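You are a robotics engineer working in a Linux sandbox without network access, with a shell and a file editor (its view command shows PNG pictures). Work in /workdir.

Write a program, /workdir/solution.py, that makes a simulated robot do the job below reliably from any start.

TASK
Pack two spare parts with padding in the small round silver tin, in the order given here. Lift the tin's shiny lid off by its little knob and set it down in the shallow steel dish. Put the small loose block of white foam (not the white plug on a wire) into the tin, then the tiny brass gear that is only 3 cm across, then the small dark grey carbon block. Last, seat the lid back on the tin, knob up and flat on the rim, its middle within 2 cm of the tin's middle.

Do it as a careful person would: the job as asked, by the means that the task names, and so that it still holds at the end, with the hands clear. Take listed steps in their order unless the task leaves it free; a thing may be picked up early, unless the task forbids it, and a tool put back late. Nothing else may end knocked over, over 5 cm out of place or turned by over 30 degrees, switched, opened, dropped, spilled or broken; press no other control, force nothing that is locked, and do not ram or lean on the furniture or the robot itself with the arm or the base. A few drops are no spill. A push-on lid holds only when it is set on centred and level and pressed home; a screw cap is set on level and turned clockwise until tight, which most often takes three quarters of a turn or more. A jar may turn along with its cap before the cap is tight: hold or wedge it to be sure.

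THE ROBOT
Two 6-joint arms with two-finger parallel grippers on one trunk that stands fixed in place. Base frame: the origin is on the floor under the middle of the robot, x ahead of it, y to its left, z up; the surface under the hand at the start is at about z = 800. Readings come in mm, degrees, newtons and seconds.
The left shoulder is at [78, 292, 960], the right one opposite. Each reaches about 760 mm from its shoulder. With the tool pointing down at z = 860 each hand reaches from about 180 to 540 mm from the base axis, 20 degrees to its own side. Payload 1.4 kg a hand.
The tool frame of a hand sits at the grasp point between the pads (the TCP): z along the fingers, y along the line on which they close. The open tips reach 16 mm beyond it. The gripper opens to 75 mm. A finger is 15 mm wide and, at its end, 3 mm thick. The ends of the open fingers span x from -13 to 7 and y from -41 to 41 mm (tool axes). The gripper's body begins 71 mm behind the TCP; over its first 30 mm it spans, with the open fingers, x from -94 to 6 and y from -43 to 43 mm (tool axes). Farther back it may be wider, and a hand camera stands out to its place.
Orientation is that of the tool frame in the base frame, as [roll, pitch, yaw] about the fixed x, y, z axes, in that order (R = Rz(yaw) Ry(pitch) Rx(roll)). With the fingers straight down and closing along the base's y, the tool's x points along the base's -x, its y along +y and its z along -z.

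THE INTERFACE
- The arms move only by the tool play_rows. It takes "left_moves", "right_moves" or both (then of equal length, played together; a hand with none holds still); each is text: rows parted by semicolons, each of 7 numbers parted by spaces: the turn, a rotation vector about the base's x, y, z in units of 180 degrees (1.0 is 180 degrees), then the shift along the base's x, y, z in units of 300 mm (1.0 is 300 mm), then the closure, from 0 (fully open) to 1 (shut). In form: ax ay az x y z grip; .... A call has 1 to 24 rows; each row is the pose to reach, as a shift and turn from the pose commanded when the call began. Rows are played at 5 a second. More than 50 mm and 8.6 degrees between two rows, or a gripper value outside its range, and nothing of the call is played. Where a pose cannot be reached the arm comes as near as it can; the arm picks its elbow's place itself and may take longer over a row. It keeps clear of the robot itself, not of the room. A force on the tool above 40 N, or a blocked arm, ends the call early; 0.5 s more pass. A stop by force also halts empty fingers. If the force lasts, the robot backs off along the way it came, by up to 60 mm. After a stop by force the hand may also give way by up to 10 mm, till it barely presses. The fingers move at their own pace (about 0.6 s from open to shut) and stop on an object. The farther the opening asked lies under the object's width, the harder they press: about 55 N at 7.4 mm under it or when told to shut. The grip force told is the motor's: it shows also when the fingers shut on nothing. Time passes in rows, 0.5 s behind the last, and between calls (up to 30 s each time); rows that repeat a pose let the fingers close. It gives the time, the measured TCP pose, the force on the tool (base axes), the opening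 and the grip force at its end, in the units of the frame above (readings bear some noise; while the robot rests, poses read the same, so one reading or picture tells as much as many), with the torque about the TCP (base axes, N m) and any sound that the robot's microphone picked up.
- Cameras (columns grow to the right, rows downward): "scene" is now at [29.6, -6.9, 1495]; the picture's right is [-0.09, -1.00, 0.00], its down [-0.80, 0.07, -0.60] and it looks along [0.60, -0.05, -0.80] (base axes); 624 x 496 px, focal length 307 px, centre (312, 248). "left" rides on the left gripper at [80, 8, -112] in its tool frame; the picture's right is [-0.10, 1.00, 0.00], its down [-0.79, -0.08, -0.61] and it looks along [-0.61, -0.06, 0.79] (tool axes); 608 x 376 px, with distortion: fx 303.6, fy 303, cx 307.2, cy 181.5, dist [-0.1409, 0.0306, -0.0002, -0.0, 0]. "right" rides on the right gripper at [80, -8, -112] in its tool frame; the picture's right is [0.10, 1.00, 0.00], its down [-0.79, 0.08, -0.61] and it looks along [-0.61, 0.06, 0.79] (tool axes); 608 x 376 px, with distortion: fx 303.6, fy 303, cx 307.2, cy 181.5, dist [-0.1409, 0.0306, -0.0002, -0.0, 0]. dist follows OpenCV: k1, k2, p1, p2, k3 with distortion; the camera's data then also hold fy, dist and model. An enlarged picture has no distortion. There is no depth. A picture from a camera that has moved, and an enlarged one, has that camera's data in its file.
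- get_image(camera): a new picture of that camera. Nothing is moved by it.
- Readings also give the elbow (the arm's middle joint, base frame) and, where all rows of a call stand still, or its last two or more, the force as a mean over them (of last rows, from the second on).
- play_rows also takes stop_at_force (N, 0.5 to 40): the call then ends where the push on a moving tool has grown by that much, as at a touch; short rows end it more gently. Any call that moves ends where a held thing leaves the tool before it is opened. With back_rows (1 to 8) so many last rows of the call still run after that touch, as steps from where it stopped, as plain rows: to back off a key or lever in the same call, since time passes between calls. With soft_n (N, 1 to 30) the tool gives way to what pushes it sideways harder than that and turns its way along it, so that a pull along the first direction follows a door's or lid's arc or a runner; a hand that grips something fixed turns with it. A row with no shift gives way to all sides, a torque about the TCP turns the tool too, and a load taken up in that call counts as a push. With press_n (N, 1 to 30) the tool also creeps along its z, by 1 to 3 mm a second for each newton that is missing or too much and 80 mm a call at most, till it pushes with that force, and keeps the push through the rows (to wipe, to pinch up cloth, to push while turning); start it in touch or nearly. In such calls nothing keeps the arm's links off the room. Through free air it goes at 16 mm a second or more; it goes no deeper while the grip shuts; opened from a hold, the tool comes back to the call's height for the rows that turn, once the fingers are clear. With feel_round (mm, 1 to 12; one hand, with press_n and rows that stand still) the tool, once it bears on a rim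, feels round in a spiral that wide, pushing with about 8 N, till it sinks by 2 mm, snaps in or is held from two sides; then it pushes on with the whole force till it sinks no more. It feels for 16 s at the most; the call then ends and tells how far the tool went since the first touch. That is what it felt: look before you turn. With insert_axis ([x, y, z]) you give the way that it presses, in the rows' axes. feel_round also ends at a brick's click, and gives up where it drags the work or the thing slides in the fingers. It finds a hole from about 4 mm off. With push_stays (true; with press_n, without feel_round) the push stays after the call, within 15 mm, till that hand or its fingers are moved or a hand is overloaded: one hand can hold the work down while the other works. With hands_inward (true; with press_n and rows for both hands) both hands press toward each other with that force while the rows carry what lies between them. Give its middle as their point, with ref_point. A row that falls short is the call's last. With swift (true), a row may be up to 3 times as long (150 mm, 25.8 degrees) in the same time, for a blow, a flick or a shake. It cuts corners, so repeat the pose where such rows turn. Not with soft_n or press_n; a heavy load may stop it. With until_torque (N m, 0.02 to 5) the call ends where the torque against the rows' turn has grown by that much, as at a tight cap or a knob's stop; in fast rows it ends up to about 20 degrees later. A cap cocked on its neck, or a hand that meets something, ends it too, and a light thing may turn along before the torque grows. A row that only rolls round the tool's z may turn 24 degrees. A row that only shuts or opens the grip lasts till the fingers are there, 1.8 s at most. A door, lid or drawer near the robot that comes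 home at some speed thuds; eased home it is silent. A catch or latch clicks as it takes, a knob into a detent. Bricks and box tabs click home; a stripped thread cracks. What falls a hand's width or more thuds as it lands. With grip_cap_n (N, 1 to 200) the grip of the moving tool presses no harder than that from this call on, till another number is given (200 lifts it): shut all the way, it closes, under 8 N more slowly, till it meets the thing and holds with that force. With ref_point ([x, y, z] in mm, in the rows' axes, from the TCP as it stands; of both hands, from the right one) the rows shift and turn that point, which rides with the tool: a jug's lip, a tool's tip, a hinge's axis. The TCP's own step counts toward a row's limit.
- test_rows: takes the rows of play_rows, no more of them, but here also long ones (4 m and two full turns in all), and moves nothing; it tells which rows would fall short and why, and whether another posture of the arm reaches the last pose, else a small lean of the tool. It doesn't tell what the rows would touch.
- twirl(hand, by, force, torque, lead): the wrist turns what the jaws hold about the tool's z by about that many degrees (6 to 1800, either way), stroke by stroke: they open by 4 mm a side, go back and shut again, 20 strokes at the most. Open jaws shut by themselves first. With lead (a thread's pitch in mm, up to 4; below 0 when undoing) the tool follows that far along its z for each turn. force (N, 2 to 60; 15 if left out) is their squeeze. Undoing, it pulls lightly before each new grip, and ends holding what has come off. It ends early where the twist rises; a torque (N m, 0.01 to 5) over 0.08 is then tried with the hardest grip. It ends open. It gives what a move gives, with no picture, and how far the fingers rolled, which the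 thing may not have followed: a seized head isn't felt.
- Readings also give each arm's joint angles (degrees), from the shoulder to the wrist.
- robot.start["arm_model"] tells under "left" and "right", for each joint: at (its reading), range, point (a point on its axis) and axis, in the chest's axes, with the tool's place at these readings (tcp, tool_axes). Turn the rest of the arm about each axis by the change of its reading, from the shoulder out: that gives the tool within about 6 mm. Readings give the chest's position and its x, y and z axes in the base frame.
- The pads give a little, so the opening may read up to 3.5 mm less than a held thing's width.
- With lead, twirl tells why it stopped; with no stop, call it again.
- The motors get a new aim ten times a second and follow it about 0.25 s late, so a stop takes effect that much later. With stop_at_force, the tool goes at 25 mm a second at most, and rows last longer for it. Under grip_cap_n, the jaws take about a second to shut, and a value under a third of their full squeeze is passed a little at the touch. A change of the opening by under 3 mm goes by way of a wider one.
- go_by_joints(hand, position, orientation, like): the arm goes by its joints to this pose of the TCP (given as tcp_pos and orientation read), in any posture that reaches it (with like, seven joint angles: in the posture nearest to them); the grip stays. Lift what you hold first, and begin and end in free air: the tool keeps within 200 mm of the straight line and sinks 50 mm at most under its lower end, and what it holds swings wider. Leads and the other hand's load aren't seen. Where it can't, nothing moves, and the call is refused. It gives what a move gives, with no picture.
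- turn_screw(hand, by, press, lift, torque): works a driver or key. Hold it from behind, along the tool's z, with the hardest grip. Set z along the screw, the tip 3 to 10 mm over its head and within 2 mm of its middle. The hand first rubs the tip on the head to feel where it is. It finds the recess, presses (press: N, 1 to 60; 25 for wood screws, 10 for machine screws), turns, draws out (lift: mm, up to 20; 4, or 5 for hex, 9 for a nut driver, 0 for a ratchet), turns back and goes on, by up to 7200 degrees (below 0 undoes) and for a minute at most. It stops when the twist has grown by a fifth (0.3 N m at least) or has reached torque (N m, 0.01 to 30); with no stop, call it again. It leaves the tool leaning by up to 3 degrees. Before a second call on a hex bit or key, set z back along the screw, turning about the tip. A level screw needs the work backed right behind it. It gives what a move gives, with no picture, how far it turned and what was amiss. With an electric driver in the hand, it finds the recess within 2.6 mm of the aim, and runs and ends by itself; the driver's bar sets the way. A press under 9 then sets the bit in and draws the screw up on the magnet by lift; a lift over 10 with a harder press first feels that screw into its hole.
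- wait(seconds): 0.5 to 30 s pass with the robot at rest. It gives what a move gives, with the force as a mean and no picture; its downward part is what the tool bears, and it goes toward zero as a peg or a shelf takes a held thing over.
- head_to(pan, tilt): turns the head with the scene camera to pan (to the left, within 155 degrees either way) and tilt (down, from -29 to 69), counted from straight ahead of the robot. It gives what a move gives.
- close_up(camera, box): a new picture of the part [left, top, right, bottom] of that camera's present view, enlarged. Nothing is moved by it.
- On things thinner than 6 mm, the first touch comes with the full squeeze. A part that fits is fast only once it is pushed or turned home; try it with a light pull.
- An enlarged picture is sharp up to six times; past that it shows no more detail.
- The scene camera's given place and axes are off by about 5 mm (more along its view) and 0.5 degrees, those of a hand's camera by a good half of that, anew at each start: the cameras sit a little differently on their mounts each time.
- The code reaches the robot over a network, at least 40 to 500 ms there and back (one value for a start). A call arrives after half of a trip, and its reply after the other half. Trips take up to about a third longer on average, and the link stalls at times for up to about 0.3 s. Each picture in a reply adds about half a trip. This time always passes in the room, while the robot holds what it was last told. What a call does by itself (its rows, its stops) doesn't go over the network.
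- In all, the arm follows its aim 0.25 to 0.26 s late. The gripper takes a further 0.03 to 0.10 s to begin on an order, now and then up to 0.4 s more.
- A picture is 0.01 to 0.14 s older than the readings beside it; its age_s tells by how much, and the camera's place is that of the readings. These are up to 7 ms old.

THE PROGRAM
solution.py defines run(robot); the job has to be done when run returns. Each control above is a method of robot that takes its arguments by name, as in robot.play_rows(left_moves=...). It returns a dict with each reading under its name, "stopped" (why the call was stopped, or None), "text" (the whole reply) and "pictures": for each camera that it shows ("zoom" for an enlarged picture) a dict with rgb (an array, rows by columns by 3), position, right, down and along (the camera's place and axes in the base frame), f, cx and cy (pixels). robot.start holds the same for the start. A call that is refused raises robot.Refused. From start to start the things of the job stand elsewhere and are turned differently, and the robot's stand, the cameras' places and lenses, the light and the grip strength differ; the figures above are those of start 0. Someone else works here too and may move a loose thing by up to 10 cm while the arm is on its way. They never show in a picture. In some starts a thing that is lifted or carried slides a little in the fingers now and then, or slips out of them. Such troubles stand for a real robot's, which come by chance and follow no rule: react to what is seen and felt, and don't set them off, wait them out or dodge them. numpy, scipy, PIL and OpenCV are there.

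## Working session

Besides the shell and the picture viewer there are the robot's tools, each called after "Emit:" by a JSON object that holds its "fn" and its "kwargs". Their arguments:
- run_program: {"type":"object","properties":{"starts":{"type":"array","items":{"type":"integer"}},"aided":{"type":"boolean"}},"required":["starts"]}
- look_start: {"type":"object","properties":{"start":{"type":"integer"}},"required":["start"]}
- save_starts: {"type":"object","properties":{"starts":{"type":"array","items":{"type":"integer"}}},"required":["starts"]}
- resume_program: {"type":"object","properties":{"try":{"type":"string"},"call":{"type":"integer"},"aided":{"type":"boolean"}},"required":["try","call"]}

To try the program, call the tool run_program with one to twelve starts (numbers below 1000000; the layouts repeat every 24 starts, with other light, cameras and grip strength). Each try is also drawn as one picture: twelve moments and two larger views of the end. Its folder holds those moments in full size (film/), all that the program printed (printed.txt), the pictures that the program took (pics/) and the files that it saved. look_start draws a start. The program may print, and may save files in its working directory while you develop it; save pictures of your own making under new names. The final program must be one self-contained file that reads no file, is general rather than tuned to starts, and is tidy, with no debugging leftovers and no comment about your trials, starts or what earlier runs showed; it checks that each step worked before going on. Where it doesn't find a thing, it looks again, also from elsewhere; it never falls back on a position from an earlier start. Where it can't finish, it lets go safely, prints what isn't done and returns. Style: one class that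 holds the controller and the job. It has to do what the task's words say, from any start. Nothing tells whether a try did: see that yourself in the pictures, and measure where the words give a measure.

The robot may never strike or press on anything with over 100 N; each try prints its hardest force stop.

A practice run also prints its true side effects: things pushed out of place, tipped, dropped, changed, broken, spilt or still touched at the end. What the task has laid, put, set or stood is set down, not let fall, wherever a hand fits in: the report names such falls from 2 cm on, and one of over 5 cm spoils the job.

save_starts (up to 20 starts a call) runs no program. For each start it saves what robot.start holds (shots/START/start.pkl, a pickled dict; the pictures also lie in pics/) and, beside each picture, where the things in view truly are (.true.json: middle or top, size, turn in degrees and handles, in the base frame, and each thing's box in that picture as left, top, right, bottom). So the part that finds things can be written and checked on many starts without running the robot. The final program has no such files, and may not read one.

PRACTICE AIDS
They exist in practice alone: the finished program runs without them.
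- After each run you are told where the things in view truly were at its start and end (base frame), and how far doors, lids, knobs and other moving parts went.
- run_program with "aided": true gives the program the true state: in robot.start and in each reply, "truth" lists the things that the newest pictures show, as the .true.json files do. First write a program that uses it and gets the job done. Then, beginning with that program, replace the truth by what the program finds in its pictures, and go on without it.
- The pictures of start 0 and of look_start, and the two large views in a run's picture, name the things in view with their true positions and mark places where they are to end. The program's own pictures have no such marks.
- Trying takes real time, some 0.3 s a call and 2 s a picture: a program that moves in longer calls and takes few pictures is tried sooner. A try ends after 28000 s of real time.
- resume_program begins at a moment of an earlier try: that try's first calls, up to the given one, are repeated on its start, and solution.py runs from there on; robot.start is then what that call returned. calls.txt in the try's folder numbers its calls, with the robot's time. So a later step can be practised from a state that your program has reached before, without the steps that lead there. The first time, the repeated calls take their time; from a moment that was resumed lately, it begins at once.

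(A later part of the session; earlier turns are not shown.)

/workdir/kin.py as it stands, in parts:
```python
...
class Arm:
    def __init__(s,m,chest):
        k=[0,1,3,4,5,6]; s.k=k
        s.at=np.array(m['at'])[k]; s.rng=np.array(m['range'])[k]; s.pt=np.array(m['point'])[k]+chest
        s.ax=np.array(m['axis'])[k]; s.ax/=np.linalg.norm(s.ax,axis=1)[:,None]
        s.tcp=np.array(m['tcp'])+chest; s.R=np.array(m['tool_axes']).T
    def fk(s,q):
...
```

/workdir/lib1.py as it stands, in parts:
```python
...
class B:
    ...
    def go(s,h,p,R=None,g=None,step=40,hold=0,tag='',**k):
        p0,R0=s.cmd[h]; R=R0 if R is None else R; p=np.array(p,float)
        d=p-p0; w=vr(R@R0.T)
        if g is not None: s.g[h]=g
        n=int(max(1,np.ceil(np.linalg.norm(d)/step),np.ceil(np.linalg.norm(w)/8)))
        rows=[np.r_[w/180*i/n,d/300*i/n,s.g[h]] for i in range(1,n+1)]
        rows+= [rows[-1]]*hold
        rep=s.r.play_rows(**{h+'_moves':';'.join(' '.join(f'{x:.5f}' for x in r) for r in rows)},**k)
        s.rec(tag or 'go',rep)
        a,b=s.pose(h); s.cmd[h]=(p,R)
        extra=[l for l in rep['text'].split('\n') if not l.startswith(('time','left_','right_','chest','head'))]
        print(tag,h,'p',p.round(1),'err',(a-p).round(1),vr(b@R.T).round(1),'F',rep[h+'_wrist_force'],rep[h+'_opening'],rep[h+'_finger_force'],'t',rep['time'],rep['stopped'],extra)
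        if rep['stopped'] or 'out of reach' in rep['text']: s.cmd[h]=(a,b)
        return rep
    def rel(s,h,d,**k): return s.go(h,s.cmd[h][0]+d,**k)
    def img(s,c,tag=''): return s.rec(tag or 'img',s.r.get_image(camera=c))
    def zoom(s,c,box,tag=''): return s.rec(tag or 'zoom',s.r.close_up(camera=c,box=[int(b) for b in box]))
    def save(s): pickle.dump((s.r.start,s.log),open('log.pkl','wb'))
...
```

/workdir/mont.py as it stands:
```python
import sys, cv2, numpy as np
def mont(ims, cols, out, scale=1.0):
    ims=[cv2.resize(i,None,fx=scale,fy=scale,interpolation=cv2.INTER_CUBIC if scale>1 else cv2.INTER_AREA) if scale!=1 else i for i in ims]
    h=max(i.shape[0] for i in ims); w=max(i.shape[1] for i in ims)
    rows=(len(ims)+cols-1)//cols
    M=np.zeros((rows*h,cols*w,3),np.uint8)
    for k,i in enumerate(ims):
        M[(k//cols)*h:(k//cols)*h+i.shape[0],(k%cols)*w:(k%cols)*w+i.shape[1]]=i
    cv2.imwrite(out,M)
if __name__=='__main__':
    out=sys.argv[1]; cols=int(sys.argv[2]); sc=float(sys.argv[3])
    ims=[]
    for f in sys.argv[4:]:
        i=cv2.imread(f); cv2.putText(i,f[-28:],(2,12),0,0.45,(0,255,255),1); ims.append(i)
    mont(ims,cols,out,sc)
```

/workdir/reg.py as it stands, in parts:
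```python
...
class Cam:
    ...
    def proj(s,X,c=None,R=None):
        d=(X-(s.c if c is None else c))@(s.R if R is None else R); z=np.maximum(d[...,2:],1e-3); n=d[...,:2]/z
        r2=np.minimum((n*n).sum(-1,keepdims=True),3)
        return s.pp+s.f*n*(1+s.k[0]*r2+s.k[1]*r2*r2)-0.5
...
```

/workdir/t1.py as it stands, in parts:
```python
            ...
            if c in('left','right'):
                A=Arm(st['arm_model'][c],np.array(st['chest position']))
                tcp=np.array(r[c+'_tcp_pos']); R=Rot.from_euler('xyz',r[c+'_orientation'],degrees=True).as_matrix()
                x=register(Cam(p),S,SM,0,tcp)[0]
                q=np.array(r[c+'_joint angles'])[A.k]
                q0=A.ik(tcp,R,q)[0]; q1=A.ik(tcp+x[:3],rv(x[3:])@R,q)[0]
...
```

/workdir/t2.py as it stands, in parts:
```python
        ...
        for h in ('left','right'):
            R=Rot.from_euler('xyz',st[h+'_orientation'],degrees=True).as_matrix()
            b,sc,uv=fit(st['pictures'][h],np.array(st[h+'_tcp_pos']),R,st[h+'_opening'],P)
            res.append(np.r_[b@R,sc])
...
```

View /workdir/v/a.png

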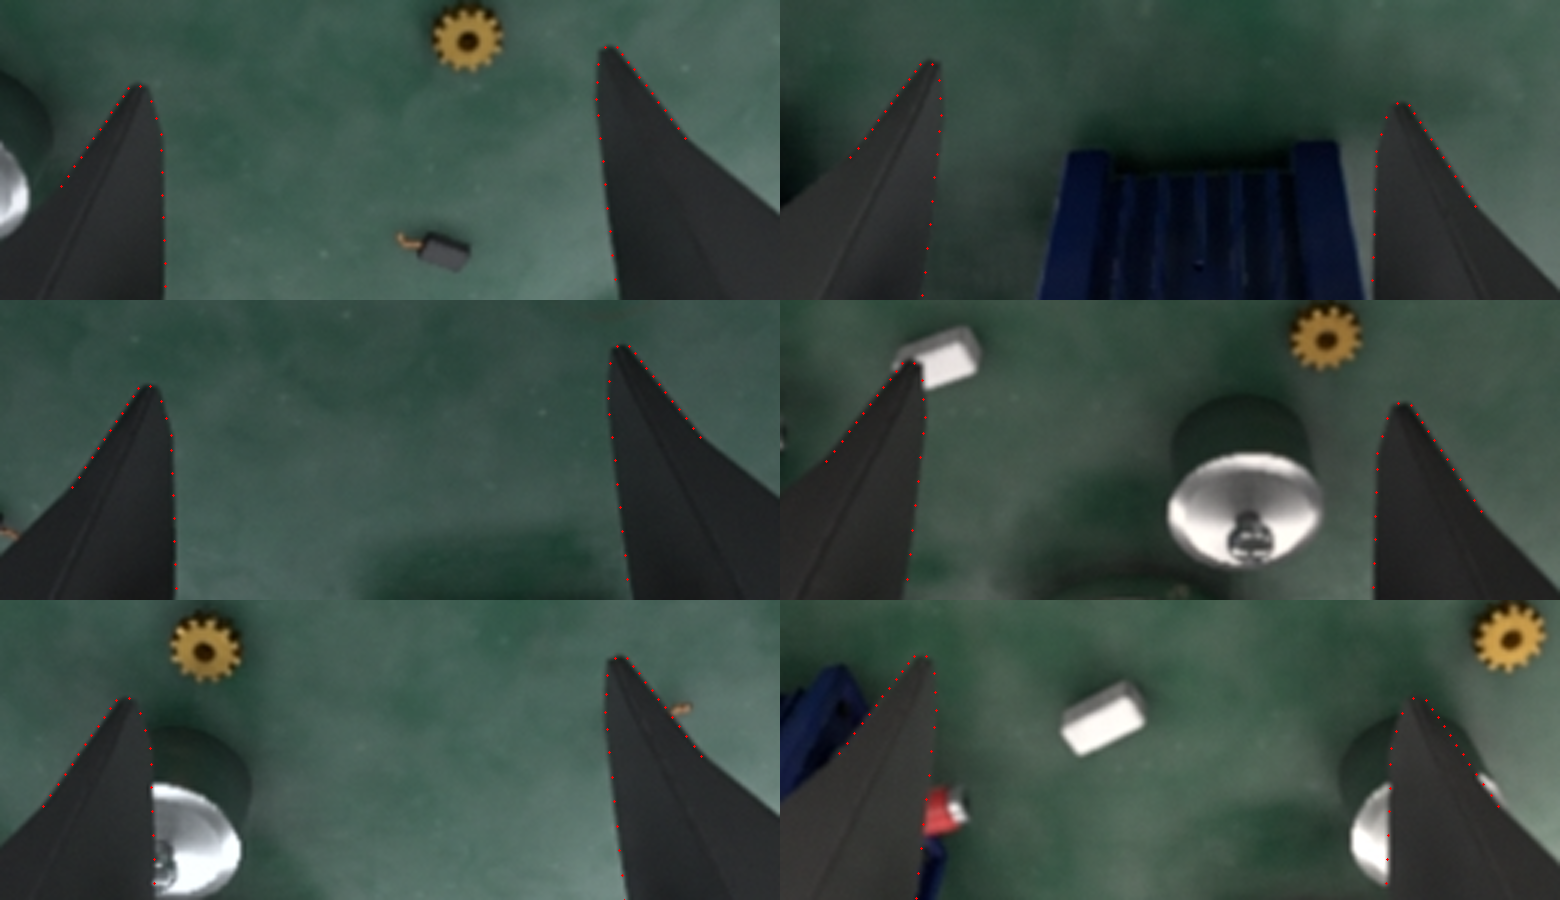

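View /workdir/v/b.png

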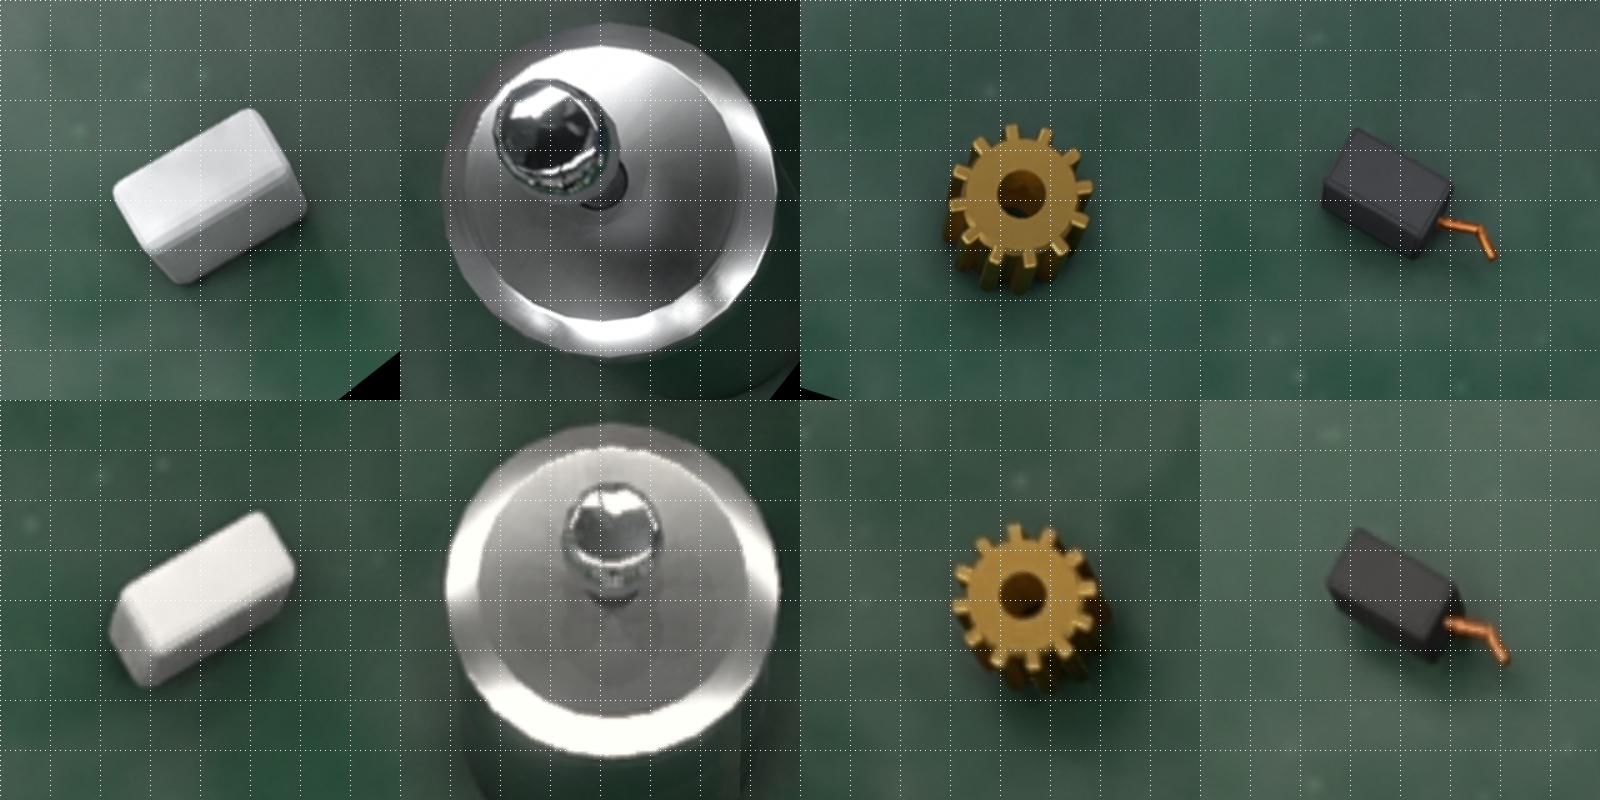

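```bash
cd /workdir; cat > t4.py <<'E'
from reg import *
import json
def ch(c): c=np.log(np.array(c,float)+6); return np.array([c[...,1]-c[...,0],c[...,1]-c[...,2],c.mean(-1)])
F=[];B=[];S=[];SB=[];GE=[];FO=[]
for s in range(40):
    st=pickle.load(open(f'shots/{s}/start.pkl','rb'))
    im=st['pictures']['left']['rgb']
    F.append(ch(np.median(np.r_[im[215:250,185:215].reshape(-1,3),im[215:240,405:435].reshape(-1,3)],0)))
    B.append(ch(np.median(im[120:250,250:370].reshape(-1,3),0)))
    cam=Cam(st['pictures']['scene']); im=cam.rgb
    T={t['name']:t for t in json.load(open(f'shots/{s}/pics/000_scene.true.json'))['things']}
    def at(X,r=2):
        u=cam.proj(np.array(X,float)).round().astype(int); return np.median(im[u[1]-r:u[1]+r+1,u[0]-r:u[0]+r+1].reshape(-1,3),0)
    S.append(ch(at(np.array(T['steel parts dish']['centre'])+[10,0,-18],5)))
    SB.append(ch(at(np.array(T['dross tin']['centre'])+[-20,-70,-20],5)))
for n,a in (('finger',F),('bench',B),('dish',S),('sbench',SB),('bench-finger',np.array(B)-F),('sbench-dish',np.array(SB)-S)):
    a=np.array(a); print(n,np.percentile(a,[0,10,50,90,100],axis=0).T.round(2).tolist(), 'mean g',np.percentile(a[:,:2].mean(1),[0,10,50,90,100]).round(2))
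st,log=pickle.load(open('runs/005_start8/log.pkl','rb'))
mont([r['pictures']['zoom']['rgb'][...,::-1] for t,r in log if t=='tile'][::-1][::-1],2,'v/a.png',0.8)
im=cv2.imread('v/a.png'); f=np.log(cv2.GaussianBlur(im.astype(np.float32),(0,0),1)+6); g=f[...,1]-(f[...,0]+f[...,2])/2
mont([im,cv2.applyColorMap(np.clip(g*600+60,0,255).astype(np.uint8),cv2.COLORMAP_TURBO)],2,'v/a.png',0.95)
E
python3 t4.py
```

```text
finger [[-0.09, -0.02, 0.03, 0.07, 0.11], [-0.06, -0.04, 0.0, 0.07, 0.08], [3.38, 3.59, 3.72, 3.96, 4.16]] mean g [-0.02 -0.    0.01  0.04  0.07]
bench [[0.18, 0.24, 0.3, 0.36, 0.4], [0.07, 0.1, 0.14, 0.18, 0.21], [4.11, 4.3, 4.39, 4.57, 4.7]] mean g [0.16 0.19 0.22 0.25 0.27]
dish [[-0.07, -0.04, -0.01, 0.02, 0.04], [-0.05, -0.02, 0.02, 0.06, 0.07], [4.14, 4.58, 5.0, 5.18, 5.48]] mean g [-0.02 -0.01  0.    0.02  0.04]
sbench [[-0.03, 0.05, 0.31, 0.36, 0.41], [0.0, 0.08, 0.14, 0.2, 0.22], [3.58, 3.86, 4.08, 4.22, 4.31]] mean g [-0.01  0.04  0.22  0.27  0.3 ]
bench-finger [[0.18, 0.23, 0.26, 0.31, 0.37], [0.08, 0.1, 0.13, 0.15, 0.18], [0.45, 0.54, 0.68, 0.77, 0.9]] mean g [0.15 0.17 0.2  0.23 0.26]
sbench-dish [[0.01, 0.05, 0.32, 0.37, 0.4], [-0.02, 0.03, 0.12, 0.15, 0.19], [-1.76, -1.14, -0.87, -0.62, 0.13]] mean g [-0.    0.04  0.22  0.26  0.28]
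```

View /workdir/v/a.png

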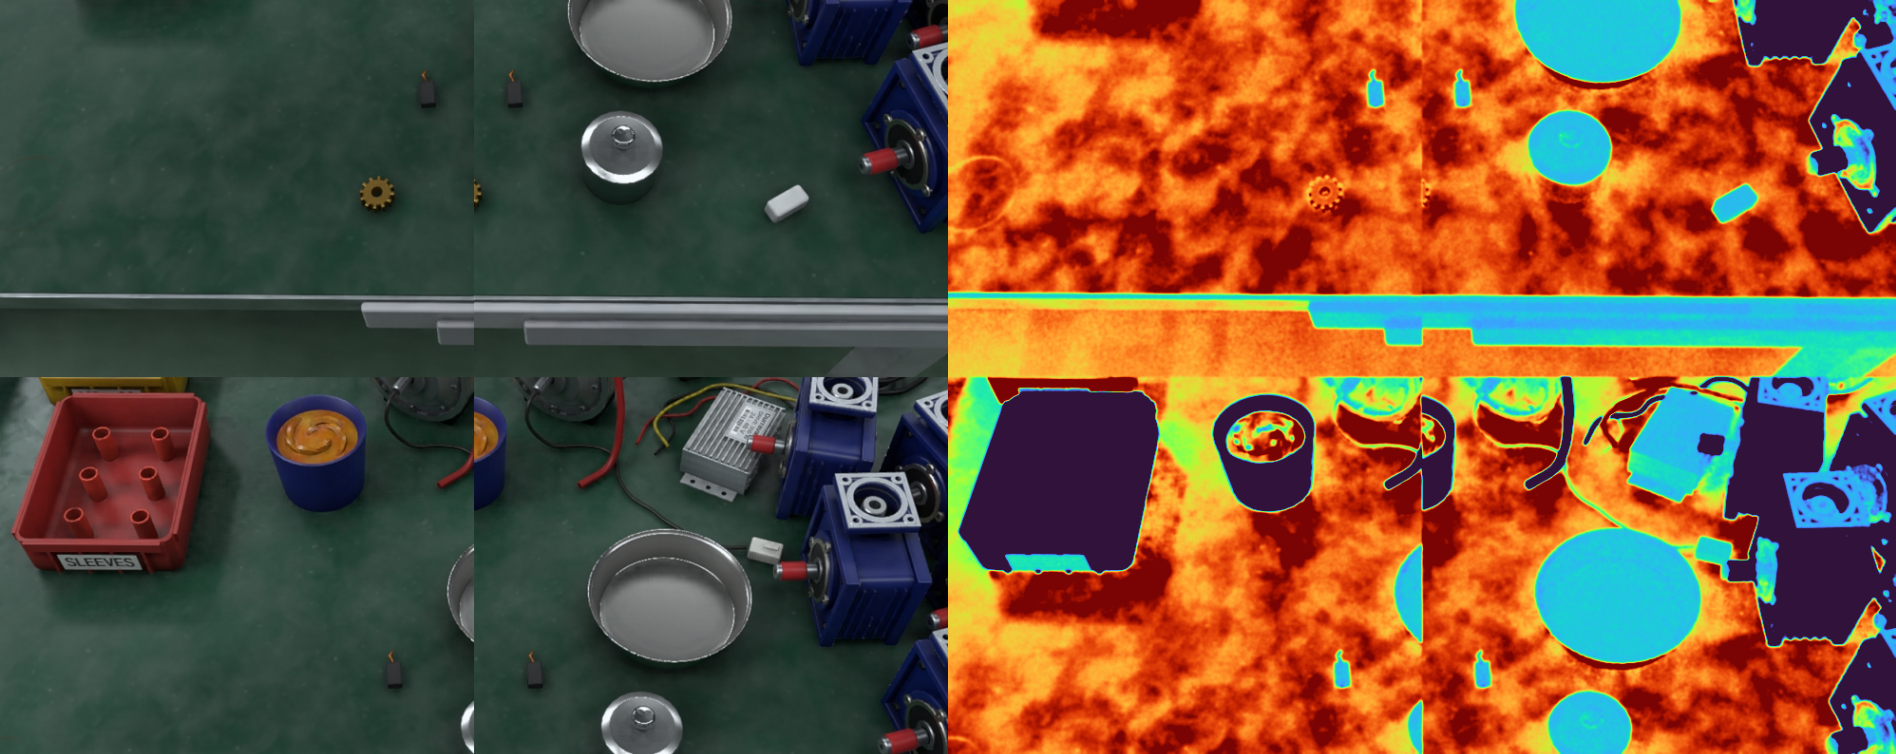

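```bash
cd /workdir; cat > core.py <<'E'
"""Packs a foam block, a brass gear and a carbon block into the round tin and shuts it."""
from types import SimpleNamespace as Record

import cv2
import numpy as np
from scipy.optimize import least_squares
from scipy.spatial.transform import Rotation

BENCH = 800.0
AREA = np.array([[210.0, -330.0], [750.0, 390.0]])
UP = np.array([0.0, 0.0, 1.0])
SIDES = {"left": 1, "right": -1}

FULL_OPENING = 75.0
GRIP_POINT = np.array([-1.0, 0.0, 10.0])
UPRIGHT_PITCH = 22.0
JOINTS = [0, 1, 3, 4, 5, 6]
JOINT_MARGIN = np.array([3.0, 3.0, 18.0, 3.0, 3.0, 3.0])
FRICTION_LAG = np.array([0.3, 0.8, 0.7, 0.35, 0.1, 0.55])

TIN = Record(name="tin", radius=33.0, height=40.0, floor=2.0)
DISH = Record(name="dish", radius=73.0, height=42.0, floor=3.0)
LID = Record(name="lid", radius=33.5, edge=2.0, knob=18.0, width=18.0, height=27.0)
FOAM = Record(name="foam block", length=32.0, width=15.0, height=17.0, round=False, tips=4.0, tone=(-4.0, 1.0, 0.0))
GEAR = Record(name="brass gear", length=28.0, width=28.0, height=12.0, round=True, tips=1.5, tone=(0.0, 0.0, 1.5))
CARBON = Record(name="carbon block", length=22.0, width=14.0, height=9.0, round=False, tips=1.2, tone=(-5.0, -1.2, 0.0))


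class Setback(Exception):
    """A step did not work out as it should."""


def turn(*degrees):
    return Rotation.from_rotvec(degrees, degrees=True).as_matrix()


def turn_of(matrix):
    return Rotation.from_matrix(matrix).as_rotvec(degrees=True)


def attitude(heading, pitch, lean=0.0):
    return turn(0, 0, heading) @ turn(lean, 0, 0) @ turn(0, -pitch, 0) @ np.diag([-1.0, 1.0, -1.0])


def toward(heading):
    return turn(0, 0, heading)[:, 0]


def bearing(vector):
    return np.degrees(np.arctan2(vector[1], vector[0]))


def wrap(angle, period=360.0):
    return (angle + period / 2) % period - period / 2


def apart(a, b):
    return np.linalg.norm(np.asarray(a)[..., :2] - np.asarray(b)[..., :2], axis=-1)


def level(point, z):
    return np.array([point[0], point[1], z])


def circle(radius, count=48):
    angles = np.linspace(0, 2 * np.pi, count, endpoint=False)
    return radius * np.c_[np.cos(angles), np.sin(angles), np.zeros(count)]


def lattice(*axes):
    return np.stack(np.meshgrid(*axes, indexing="ij"), axis=-1).astype(float)


def span(half, step):
    return np.arange(-round(half / step), round(half / step) + 1) * step


def blur(image, sigma):
    return cv2.GaussianBlur(np.asarray(image, np.float32), (0, 0), sigma)


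def disc(radius):
    return cv2.getStructuringElement(cv2.MORPH_ELLIPSE, (2 * int(radius) + 1,) * 2)


def project(view, points):
    local = (points - view.place) @ view.axes
    flat = local[..., :2] / np.maximum(local[..., 2:], 1e-3)
    r2 = np.minimum((flat ** 2).sum(-1, keepdims=True), 3.0)
    return view.centre + view.focal * flat * (1 + view.bend[0] * r2 + view.bend[1] * r2 ** 2)


def sample(image, pixels):
    pixels = pixels.astype(np.float32)
    return cv2.remap(image, pixels[..., 0], pixels[..., 1], cv2.INTER_LINEAR)


def onto_plane(eye, rays, z):
    return eye + rays * (z - eye[2]) / rays[..., 2:]


def finger_thickness(depth):
    return 2.2 + 0.16 * depth + 0.21 * np.maximum(depth - 30, 0)


def finger_outline(opening):
    outlines = []
    for side in (-1, 1):
        outer = [(6, opening / 2 + finger_thickness(d), 16 - d) for d in np.linspace(28, 2, 12)]
        end = [(5, opening / 2 + 1.1, 16)] + [(x, opening / 2, 16) for x in (2, -1.5, -5)]
        back = [(-5 - 0.95 * d, opening / 2, 16 - d) for d in np.linspace(2, 22, 8)]
        outlines.append(np.array(outer + end + back) * [1, side, 1])
    return np.array(outlines)


def hand_points(opening):
    fingers = [(x, side * (opening / 2 + share * finger_thickness(d)), 16 - d)
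               for d in range(0, 88, 6) for x in np.linspace(6, -5 - 0.95 * d, 2 + d // 10)
               for side in (-1, 1) for share in (0, 1)]
    body = lattice(np.linspace(-94, 6, 6), np.linspace(-45, 45, 5), [-71, -101]).reshape(-1, 3)
    camera = lattice([35, 62, 80, 98], [-24, 0, 24], [-96, -128]).reshape(-1, 3)
    wrist = np.concatenate([circle(36, 8) + [-44, 0, z] for z in (-130, -170, -210)])
    return np.concatenate([fingers, body, camera, wrist])


class Packer:
    def __init__(self, robot):
        self.robot = robot
        self.readings = dict(robot.start)
        self.arms = {name: self.make_arm(name) for name in SIDES}
        self.cast = {name: self.colour_cast(picture["rgb"]) for name, picture in robot.start["pictures"].items()}
        self.grid = lattice(np.arange(*AREA[:, 0]), np.arange(*AREA[:, 1]), [BENCH])[:, :, 0]
        self.scene = self.pattern = self.clutter = None
        self.seen = {}

    # ------------------------------------------------------------------ kinematics

    def make_arm(self, name):
        model = self.robot.start["arm_model"][name]
        chest = np.array(self.readings["chest position"])
        chest_axes = np.array(self.readings["chest axes"]).T
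        axes = np.array(model["axis"])[JOINTS] @ chest_axes.T
        arm = Record(name=name, zero=np.array(model["at"])[JOINTS], limits=np.array(model["range"])[JOINTS].T,
                     axes=axes / np.linalg.norm(axes, axis=1, keepdims=True),
                     points=np.array(model["point"])[JOINTS] @ chest_axes.T + chest,
                     tcp=chest_axes @ model["tcp"] + chest, tool=chest_axes @ np.array(model["tool_axes"]).T,
                     lag=np.array([-FRICTION_LAG, FRICTION_LAG]), shift=np.zeros(3), twist=np.eye(3),
                     mount=None, closure=0.0, load=None, parked=False)
        arm.aim = self.read_pose(arm)
        return arm

    @staticmethod
    def forward(arm, joints):
        rotation, origin, axes, points = np.eye(3), np.zeros(3), [], []
        steps = Rotation.from_rotvec(arm.axes * (joints - arm.zero)[:, None], degrees=True).as_matrix()
        for axis, point, step in zip(arm.axes, arm.points, steps):
            axes.append(rotation @ axis)
            points.append(rotation @ point + origin)
            origin = origin + rotation @ (point - step @ point)
            rotation = rotation @ step
        tcp = rotation @ arm.tcp + origin
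        return tcp, rotation @ arm.tool, np.r_[np.radians(np.cross(axes, tcp - np.array(points))).T, np.array(axes).T]

    def inverse(self, arm, position, rotation, guess, margin=JOINT_MARGIN):
        weights = np.array([1, 1, 1, 0.3, 0.3, 0.3])

        def miss(joints):
            tcp, tool, _ = self.forward(arm, joints)
            return weights * np.r_[tcp - position, turn_of(tool @ rotation.T)]

        low, high = arm.limits[0] + margin, arm.limits[1] - margin
        fit = least_squares(miss, np.clip(guess, low + 0.01, high - 0.01), bounds=(low, high), max_nfev=40, xtol=1e-5,
                            jac=lambda joints: weights[:, None] * self.forward(arm, joints)[2])
        return fit.x, np.linalg.norm(fit.fun / weights)

    def read_pose(self, arm):
        angles = self.readings[arm.name + "_orientation"]
        return np.array(self.readings[arm.name + "_tcp_pos"]), Rotation.from_euler("xyz", angles, True).as_matrix()

    def read_joints(self, arm):
        return self.inverse(arm, *self.read_pose(arm), np.array(self.readings[arm.name + "_joint angles"])[JOINTS], -5)[0]

    def pose(self, arm):
        position, rotation = self.read_pose(arm)
        rotation = rotation @ arm.twist
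        return position + arm.shift + rotation @ GRIP_POINT, rotation

    def joints_for(self, arm, point, rotation, margin=JOINT_MARGIN):
        radial = bearing(point - arm.points[0])
        roll = wrap(bearing(-rotation[:, 0]) - radial)
        guess = [-SIDES[arm.name] * radial, 35, 80, 45, 90, SIDES[arm.name] * roll]
        return self.inverse(arm, point - rotation @ GRIP_POINT - arm.shift, rotation @ arm.twist.T, guess, margin)

    # ------------------------------------------------------------------ motion

    def call(self, control, **arguments):
        reply = getattr(self.robot, control)(**arguments)
        self.readings.update(reply)
        return reply

    def play(self, arm, poses, **options):
        for first in range(0, len(poses), 24):
            batch = poses[first:first + 24]
            rows = [np.r_[turn_of(rotation @ arm.aim[1].T) / 180, (position - arm.aim[0]) / 300, arm.closure]
                    for position, rotation in batch]
            text = "; ".join(" ".join(f"{value:.5f}" for value in row) for row in rows)
            reply = self.call("play_rows", **{arm.name + "_moves": text}, **options)
            arm.aim = batch[-1]
            if reply["stopped"] or "out of reach" in reply["text"]:
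                arm.aim = self.read_pose(arm)
            if reply["stopped"]:
                raise Setback(f"the {arm.name} arm was stopped: {reply['stopped']}")

    def move(self, arm, point, rotation=None, pace=22.0, touching=False):
        rotation = self.pose(arm)[1] if rotation is None else rotation
        start, end = self.read_joints(arm), self.joints_for(arm, point, rotation)[0]
        (origin, before, _), (goal, after, _) = self.forward(arm, start), self.forward(arm, end)
        count = 1 + int(max(np.linalg.norm(goal - origin) / pace, np.linalg.norm(turn_of(after @ before.T)) / 5,
                            np.abs(end - start).max() / 7))
        poses, previous, last = [], start, arm.aim
        for share in np.arange(1, count + 1) / count:
            blend = start + share * (end - start)
            joints = self.inverse(arm, origin + share * (goal - origin), self.forward(arm, blend)[1], blend)[0]
            way = np.clip((joints - previous) / 0.12, -1, 1)
            order = joints + arm.lag.mean(0) + way * (arm.lag[1] - arm.lag[0]) / 2
            position, tool, _ = self.forward(arm, np.clip(order, arm.limits[0] + 1, arm.limits[1] - 1))
            swing = turn_of(tool @ last[1].T)
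            parts = 1 + int(max(np.linalg.norm(position - last[0]) / 45, np.linalg.norm(swing) / 8))
            poses += [(last[0] + (position - last[0]) * k / parts, turn(*swing * k / parts) @ last[1])
                      for k in range(1, parts + 1)]
            previous, last = joints, (position, tool)
        arm.parked = False
        self.play(arm, poses + poses[-1:])
        if not touching:
            short = end - self.read_joints(arm)
            arm.lag += 0.5 * np.clip(short, -0.6, 0.6) * [way == -1, way == 1]
            arm.lag = np.clip(arm.lag, -FRICTION_LAG - 1.0, FRICTION_LAG + 1.0)

    def settle(self, arm, point, rotation, tolerance=1.8, pace=12.0):
        for _ in range(4):
            self.move(arm, point, rotation, pace)
            if np.linalg.norm(self.pose(arm)[0] - point) < tolerance:
                return

    def opening(self, arm):
        return self.readings[arm.name + "_opening"]

    def set_opening(self, arm, opening, **options):
        arm.closure = float(np.clip(1 - opening / FULL_OPENING, 0, 1))
        self.play(arm, [arm.aim] * (6 if opening == 0 else 2), **options)

    def rise(self, arm, z):
        point, rotation = self.pose(arm)
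        if point[2] < z - 3:
            self.move(arm, level(point, z), rotation)

    def park(self, arm):
        if not arm.parked:
            self.rise(arm, BENCH + 90)
            self.rise(arm, BENCH + 185)
            self.move(arm, np.array([280.0, 340 * SIDES[arm.name], BENCH + 235]), attitude(0, 15), pace=35)
            arm.parked = True

    def travel(self, arm, point, rotation):
        for other in self.arms.values():
            if other is not arm:
                self.park(other)
        if self.pose(arm)[0][2] > BENCH + 150:
            self.move(arm, level(point, BENCH + 175), rotation, pace=35)
        else:
            self.rise(arm, BENCH + 90)
            self.move(arm, level(point, max(point[2], BENCH + 90)), rotation)
        self.move(arm, point, rotation)

    # ------------------------------------------------------------------ pictures

    @staticmethod
    def colour_cast(rgb):
        logs = np.log(blur(rgb, 2) + 6).reshape(-1, 3)
        tint = logs - logs.mean(1, keepdims=True)
        grey = (np.abs(tint[:, 1]) < 0.06) & (np.abs(tint[:, 0] - tint[:, 2]) < 0.22) & (logs.mean(1) > 3.3)
        return np.median(tint[grey & (logs.max(1) < 5.5)], axis=0)

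    def make_view(self, picture, camera):
        logs = np.log(picture["rgb"].astype(np.float32) + 6) - self.cast[camera]
        red, green, blue = cv2.split(blur(logs, 0.8))
        axes = Rotation.from_matrix(np.c_[picture["right"], picture["down"], picture["along"]]).as_matrix()
        bend = picture.get("dist")
        return Record(place=np.array(picture["position"], float), axes=axes, logs=logs,
                      focal=np.array([picture["f"], picture.get("fy", picture["f"])]),
                      centre=np.array([picture["cx"], picture["cy"]]) - 0.5, bend=(0, 0) if bend is None else bend,
                      tones=cv2.merge([green - (red + blue) / 2, (red + green + blue) / 3, red - blue]),
                      bench=(green - (red + blue) / 2 > 0.06) & (green > red + 0.03) & (green > blue))

    def survey(self):
        for arm in self.arms.values():
            self.park(arm)
        self.call("head_to", pan=3, tilt=58)
        whole = self.call("get_image", camera="scene")["pictures"]["scene"]
        rows, columns = whole["rgb"].shape[:2]
        size = np.array([1, rows / columns]) * min(0.55 * whole["f"], columns / 2)
        picture = dict(whole, f=whole["f"] * columns / size[0], cx=columns, cy=rows,
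                       rgb=np.zeros((2 * rows, 2 * columns, 3), np.uint8))
        for corner in lattice([-1, 0], [-1, 0]).reshape(-1, 2):
            low = np.maximum(np.floor([whole["cx"], whole["cy"]] + corner * size - 2), 0)
            high = np.minimum(np.ceil(low + size + 4), [columns, rows])
            tile = self.call("close_up", camera="scene", box=[int(v) for v in (*low, *high)])["pictures"]["zoom"]
            scale = picture["f"] / tile["f"]
            warp = np.c_[scale * np.eye(2), np.array([columns, rows]) - 0.5 - scale * (np.array([tile["cx"], tile["cy"]]) - 0.5)]
            cv2.warpAffine(tile["rgb"], warp, (2 * columns, 2 * rows), picture["rgb"], borderMode=cv2.BORDER_TRANSPARENT)
        self.scene = self.make_view(picture, "scene")
        self.pattern = self.bench_pattern(self.scene)
        return self.scene

    def bench_pattern(self, view):
        pixels = project(view, self.grid)
        inner = cv2.erode(view.bench.astype(np.float32), disc(2), borderValue=0)
        mask = (sample(inner, pixels) > 0.99).astype(np.float32)
        light = sample(view.logs.mean(2), pixels) * mask

        def local_mean(image, sigma):
            return blur(image, sigma) / np.maximum(blur(mask, sigma), 1e-3)

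        detail = (local_mean(light, 1) - local_mean(light, 5)) * mask
        return detail / (np.sqrt(local_mean(detail ** 2, 5)) + 0.004), mask

    def match_bench(self, view, radius, half=16):
        detail, mask = self.bench_pattern(view)
        usable = (cv2.blur(mask, (2 * half,) * 2) > 0.7) & (cv2.blur(self.pattern[1], (2 * half,) * 2) > 0.6)
        usable &= apart(self.grid, view.place) < 2.6 * (view.place[2] - BENCH)
        reach, pairs = half + radius, []
        for i, j in 10 * np.argwhere(usable[reach:-reach:10, reach:-reach:10]) + reach:
            scores = cv2.matchTemplate(self.pattern[0][i - reach:i + reach + 1, j - reach:j + reach + 1],
                                       detail[i - half:i + half + 1, j - half:j + half + 1], cv2.TM_CCOEFF_NORMED)
            a, b = np.unravel_index(scores.argmax(), scores.shape)
            if scores[a, b] > 0.4 and 0 < min(a, b) and max(a, b) < 2 * radius:
                fine = [(u - w) / (2 * (u - 2 * v + w) - 1e-6) for u, v, w in (scores[a - 1:a + 2, b], scores[a, b - 1:b + 2])]
                pairs.append((self.grid[i, j], self.grid[i, j] + [a + fine[0] - radius, b + fine[1] - radius, 0]))
        return np.array(pairs).reshape(-1, 2, 3)

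    def register(self, view, pivot):
        place, axes = view.place, view.axes

        def camera(change):
            return pivot + change[:3] + turn(*change[3:]) @ (place - pivot), turn(*change[3:]) @ axes

        def slips(change):
            eye, frame = camera(change)
            return (onto_plane(eye, rays @ frame.T, BENCH) - pairs[:, 1])[:, :2]

        change, agreeing = np.zeros(6), 0
        for radius, scale in ((24, 4.0), (7, 1.5), (4, 0.8)):
            pairs = self.match_bench(view, radius)
            rays = (pairs[:, 0] - view.place) @ view.axes
            for tolerance in (3 * scale, scale):
                change = least_squares(lambda c: np.r_[slips(c).ravel(), c[:3] / 5, c[3:] / 2], change,
                                       loss="cauchy", f_scale=tolerance).x
            view.place, view.axes = camera(change)
            agreeing = (np.linalg.norm(slips(change), axis=1) < 1.3).sum()
        view.quality = (int(agreeing), len(pairs))
        if agreeing < max(20, 0.6 * len(pairs)) or np.abs(change / [16, 16, 12, 6, 6, 10]).max() > 1:
            view.place, view.axes = place, axes
            return None
        return change[:3], turn(*change[3:])

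    def look(self, arm):
        view = self.make_view(self.call("get_image", camera=arm.name)["pictures"][arm.name], arm.name)
        position, read = self.read_pose(arm)
        point, rotation = self.pose(arm)
        eye, frame = read.T @ (view.place - position), read.T @ view.axes
        if arm.mount is None:
            arm.mount = self.find_fingers(arm, view)
        view.place, view.axes = point + rotation @ (eye - arm.mount - GRIP_POINT), rotation @ frame
        change = self.register(view, point - rotation @ GRIP_POINT)
        view.registered = change is not None
        if view.registered:
            arm.shift, arm.twist = arm.shift + change[0], read.T @ change[1] @ rotation
        return view

    @staticmethod
    def edge_strength(view, outlines, shifts, gap=1.0):
        colours = blur(np.log(np.exp(view.logs) + 19), 0.7 * gap)
        pixels = project(view, outlines + shifts[:, None, None])
        normals = np.gradient(pixels, axis=2)[..., ::-1] * [1, -1]
        normals *= gap / np.maximum(np.linalg.norm(normals, axis=-1, keepdims=True), 1e-6)
        inner, outer = (sample(colours, (pixels + s * normals).reshape(len(shifts), -1, 2)) for s in (-1, 1))
        return np.sqrt(np.linalg.norm(inner - outer, axis=-1) + 0.02)

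    def find_fingers(self, arm, view):
        position, rotation = self.read_pose(arm)
        outlines = finger_outline(self.opening(arm)) @ rotation.T + position
        best = np.zeros(3)
        for across, along in ((span(10, 0.7), span(9, 3)), (span(1, 0.15), span(3, 0.4))):
            shifts = best + lattice(across, across, along).reshape(-1, 3) @ view.axes.T
            best = shifts[self.edge_strength(view, outlines, shifts).mean(1).argmax()]
        return rotation.T @ best

    # ------------------------------------------------------------------ finding things

    def fit_ring(self, view, radius, near, reach):
        best = near
        for offsets in (span(reach, 0.7), span(0.8, 0.2)):
            centres = best + lattice(offsets, offsets, [0]).reshape(-1, 3)
            strength = self.edge_strength(view, circle(radius, 72)[None], centres).mean(1)
            best = centres[strength.argmax()]
        return best, strength.max() - np.median(self.edge_strength(view, circle(radius + 4, 72)[None], best[None]))

    def find_round(self, view, radius, z):
        tones = sample(view.tones, project(view, self.grid + [0, 0, z - BENCH]))
        silver = ((np.abs(tones[..., 0]) < 0.09) & (np.abs(tones[..., 2]) < 0.2) & (tones[..., 1] > 3)).astype(np.float32)
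        distance = np.linalg.norm(lattice(*[span(radius + 10, 1)] * 2), axis=-1)
        inside, around = distance < radius - 1, (distance > radius + 2) & (distance < radius + 10)
        scores = cv2.filter2D(silver, -1, inside / inside.sum() - around / around.sum())
        best = np.unravel_index(scores.argmax(), scores.shape)
        return self.fit_ring(view, radius, level(self.grid[best], z), 4)[0], scores[best]

    def fit_part(self, view, part, near, reach, headings=None):
        z = BENCH + part.height / 2
        headings = [0.0] if part.round else np.arange(0, 180, 6.0) if headings is None else headings
        offsets, window = span(reach + 32, 0.5), lattice(*[span(32, 0.5)] * 2)
        tones = sample(view.tones, project(view, level(near, z) + lattice(offsets, offsets, [0])[:, :, 0]))
        likeness = np.clip((tones - np.median(tones, axis=(0, 1))) @ part.tone, 0, 1).astype(np.float32)
        if part.round:
            corners = np.concatenate([circle(part.width / 2, 24) + UP * s * part.height / 2 for s in (-1, 1)])
        else:
            corners = lattice(*[(-0.5, 0.5)] * 3).reshape(-1, 3) * [part.length, part.width, part.height]
        best = None
        for heading in headings:
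            shadow = onto_plane(view.place, level(near, z) + corners @ turn(0, 0, heading).T - view.place, z)
            hull = cv2.convexHull(np.round(((shadow - near)[:, 1::-1] + 32) * 2 * 16).astype(np.int32))
            inside = cv2.fillConvexPoly(np.zeros(window.shape[:2], np.uint8), hull, 1, shift=4)
            around = cv2.dilate(inside, disc(8)) - inside
            kernel = (inside / inside.sum() - around / around.sum()).astype(np.float32)
            scores = cv2.matchTemplate(likeness, kernel, cv2.TM_CCORR)
            i, j = np.unravel_index(scores.argmax(), scores.shape)
            if best is None or scores[i, j] > best.score:
                patch = tones[i:i + len(inside), j:j + len(inside)]
                best = Record(score=scores[i, j], heading=heading, at=level(near, z) + [i / 2 - reach, j / 2 - reach, 0],
                              tone=np.median(patch[inside > 0], axis=0), surround=patch[around > 0])
        return best

    def find_part(self, view, part):
        pixels = project(view, self.grid + UP * part.height / 2)
        things = (sample(view.bench.astype(np.float32), pixels) < 0.5).astype(np.uint8)
        _, _, stats, middles = cv2.connectedComponentsWithStats(cv2.morphologyEx(things, cv2.MORPH_OPEN, disc(3)))
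        fits = [self.fit_part(view, part, level(AREA[0] + middle[::-1], BENCH), 6)
                for area, middle in zip(stats[:, cv2.CC_STAT_AREA], middles) if 200 < area < 1500]
        return sorted(fits, key=lambda fit: -fit.score)
E
cat > t5.py <<'E'
import pickle,sys,numpy as np,cv2
from core import *
np.set_printoptions(suppress=True,linewidth=200,precision=2)
class Fake:
    def __init__(s,st): s.start=st
for d in sys.argv[1:]:
    st,log=pickle.load(open(d+'/log.pkl','rb')); P=Packer(Fake(st)); T={t['name']:t for t in st['truth']}
    for t,r in log: T.update({t['name']:t for t in r['truth'] if t['name'] not in T})
    tiles=[r['pictures']['zoom'] for t,r in log if t=='tile']
    pic=dict(tiles[0],f=1150,cx=624,cy=496,rgb=np.zeros((992,1248,3),np.uint8))
    for tile in tiles:
        sc=1150/tile['f']; w=np.c_[sc*np.eye(2),np.array([624,496])-.5-sc*(np.array([tile['cx'],tile['cy']])-.5)]
        cv2.warpAffine(tile['rgb'],w,(1248,992),pic['rgb'],borderMode=cv2.BORDER_TRANSPARENT)
    v=P.make_view(pic,'scene'); P.pattern=P.bench_pattern(v)
    print(d,P.cast)
    lid=P.find_round(v,LID.radius,842); dish=P.find_round(v,DISH.radius,842)
    print('lid',lid[0]-T['plug']['centre'],lid[1],'dish',dish[0]-T['steel parts dish']['centre'],dish[1])
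    F={}
    for part,n in ((FOAM,'foam piece'),(GEAR,'brass pinion'),(CARBON,'carbon brush')):
        fs=P.find_part(v,part); F[n]=(part,fs[0])
        print(n,fs[0].at-T[n]['centre'],fs[0].heading,T[n].get('yaw'),[(round(float(f.score),2),(f.tone-np.median(f.surround,0)).round(2).tolist()) for f in fs[:1]],[round(float(f.score),2) for f in fs[1:]])
    for t,r in log:
        for c,p in r['pictures'].items():
            if c in('left','right'):
                P.robot.get_image=lambda camera:r
                a=P.arms[c]; w=P.look(a)
                o=''
                if t in F: f=P.fit_part(w,F[t][0],F[t][1].at,10); o=(f.at-F[t][1].at,f.heading,round(float(f.score),2))
                if t=='plug': f=P.fit_ring(w,LID.radius,lid[0],8); o=(f[0]-lid[0],f[1])
                print('  ',c[0],t[:5],w.quality,a.mount,a.shift,turn_of(a.twist),o)
E
time python3 t5.py runs/005_start0 runs/005_start5 2>&1 | cut -c1-220
```

```text
runs/005_start0 {'scene': array([ 0.01,  0.  , -0.01], dtype=float32), 'right': array([-0.02,  0.  ,  0.01], dtype=float32), 'left': array([-0.04,  0.  ,  0.03], dtype=float32)}
lid [  2.5  -2.3 -11. ] 1.0 dish [-2.6 -1.1 21. ] 0.95883834
foam piece [ 3.27 -1.17 -0.5 ] 120.0 None [(0.87, [-0.20999999344348907, 1.2200000286102295, 0.14000000059604645])] [0.33, 0.2, 0.16, 0.06, 0.03]
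brass pinion [ 1.41 -4.32  0.  ] 0.0 38.0 [(0.83, [0.03999999910593033, 0.2199999988079071, 1.0499999523162842])] [0.27, 0.13, 0.12, 0.01, 0.0]
carbon brush [3.48 2.4  0.5 ] 60.0 -120.0 [(0.67, [-0.1599999964237213, -0.15000000596046448, 0.10000000149011612])] [0.43, 0.26, 0.06, 0.0]
   r foam  (403, 439) [-2.2   1.63 -0.31] [3.25 1.44 2.79] [ 2.11 -1.67 -5.02] (array([0. , 0.5, 0. ]), np.float64(120.0), 0.77)
   r foam  (235, 264) [-2.2   1.63 -0.31] [3.53 1.04 3.19] [ 2.11 -1.59 -4.98] (array([-0.5,  0. ,  0. ]), np.float64(120.0), 0.59)
   r plug (430, 507) [-2.2   1.63 -0.31] [1.99 1.88 0.31] [ 2.32 -1.48 -5.07] (array([-0.2,  0.9,  0. ]), np.float32(0.59601474))
   r steel (221, 256) [-2.2   1.63 -0.31] [-2.18  3.17  1.95] [ 1.85 -1.36 -5.3 ] 
   l brass (429, 499) [ 0.08 -1.1   2.25] [-0.8  -0.65 -1.07] [-0.44  1.07 -1.44] (array([0., 0., 0.]), 0.0, 0.83)
   l brass (265, 313) [ 0.08 -1.1   2.25] [-0.75 -0.83 -0.87] [-0.47  1.1  -1.43] (array([-0.5,  0. ,  0. ]), 0.0, 0.84)
   l carbo (367, 436) [ 0.08 -1.1   2.25] [-2.3  -2.65 -1.22] [-0.35  1.06 -1.14] (array([0.5, 0.5, 0. ]), np.float64(60.0), 0.64)
   l carbo (279, 326) [ 0.08 -1.1   2.25] [-2.1  -2.27 -0.92] [-0.31  1.15 -1.15] (array([0.5, 0. , 0. ]), np.float64(54.0), 0.64)
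   l plug (307, 415) [ 0.08 -1.1   2.25] [ 0.98  4.37 -3.59] [-0.84  1.33 -1.25] (array([-0.2, -0.5,  0. ]), np.float32(0.67686677))
runs/005_start5 {'scene': array([-0.01,  0.01,  0.  ], dtype=float32), 'right': array([ 0.01, -0.  , -0.01], dtype=float32), 'left': array([-0., -0., -0.], dtype=float32)}
lid [ -0.3  -2.2 -11. ] 1.0 dish [-5.6 -2.8 21. ] 0.96363634
foam piece [-1.07 -1.63 -0.5 ] 120.0 None [(0.85, [-0.20999999344348907, 1.1799999475479126, 0.14000000059604645])] [0.31, 0.24, 0.2, 0.04]
brass pinion [-0.08 -2.89  0.  ] 0.0 -92.0 [(0.82, [0.0, 0.25999999046325684, 1.0800000429153442])] [0.13, 0.1, 0.0]
carbon brush [ -7.07 -10.49   0.5 ] 60.0 61.0 [(0.69, [-0.18000000715255737, -0.07999999821186066, 0.10000000149011612])] [0.27, 0.14, 0.0]
   r foam  (458, 498) [-0.43  0.19  0.66] [-4.67 -3.04 -0.71] [-0.64  0.65  1.95] (array([0., 1., 0.]), np.float64(120.0), 0.85)
   r foam  (254, 276) [-0.43  0.19  0.66] [-5.09 -2.9  -0.4 ] [-0.65  0.61  1.93] (array([-0.5,  0.5,  0. ]), np.float64(120.0), 0.76)
   r plug (608, 671) [-0.43  0.19  0.66] [-4.38 -5.71 -2.91] [-0.58  0.93  1.9 ] (array([-0.2,  0.9,  0. ]), np.float32(0.5556372))
   r steel (113, 129) [-0.43  0.19  0.66] [-6.15 -4.12 -4.24] [-0.56  1.11  1.54] 
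   l brass (475, 508) [-5.57  0.31  2.31] [-0.65 -1.51 -0.58] [1.68 0.49 5.83] (array([ 0. , -0.5,  0. ]), 0.0, 0.84)
   l brass (284, 328) [-5.57  0.31  2.31] [-0.41 -2.09 -0.45] [1.73 0.5  6.01] (array([0., 0., 0.]), 0.0, 0.82)
   l carbo (139, 161) [-5.57  0.31  2.31] [-2.02  1.18 -3.91] [1.94 0.86 5.96] (array([0. , 0.5, 0. ]), np.float64(66.0), 0.72)
   l carbo (125, 146) [-5.57  0.31  2.31] [-2.45  0.17 -3.2 ] [1.64 0.78 5.98] (array([0. , 0.5, 0. ]), np.float64(54.0), 0.72)
   l plug (332, 405) [-5.57  0.31  2.31] [ 0.06  3.16 -4.48] [1.4  0.9  6.05] (array([-0.3, -0.5,  0. ]), np.float32(0.6668949))
real	0m30.021s
user	0m29.029s
sys	0m0.543s
```

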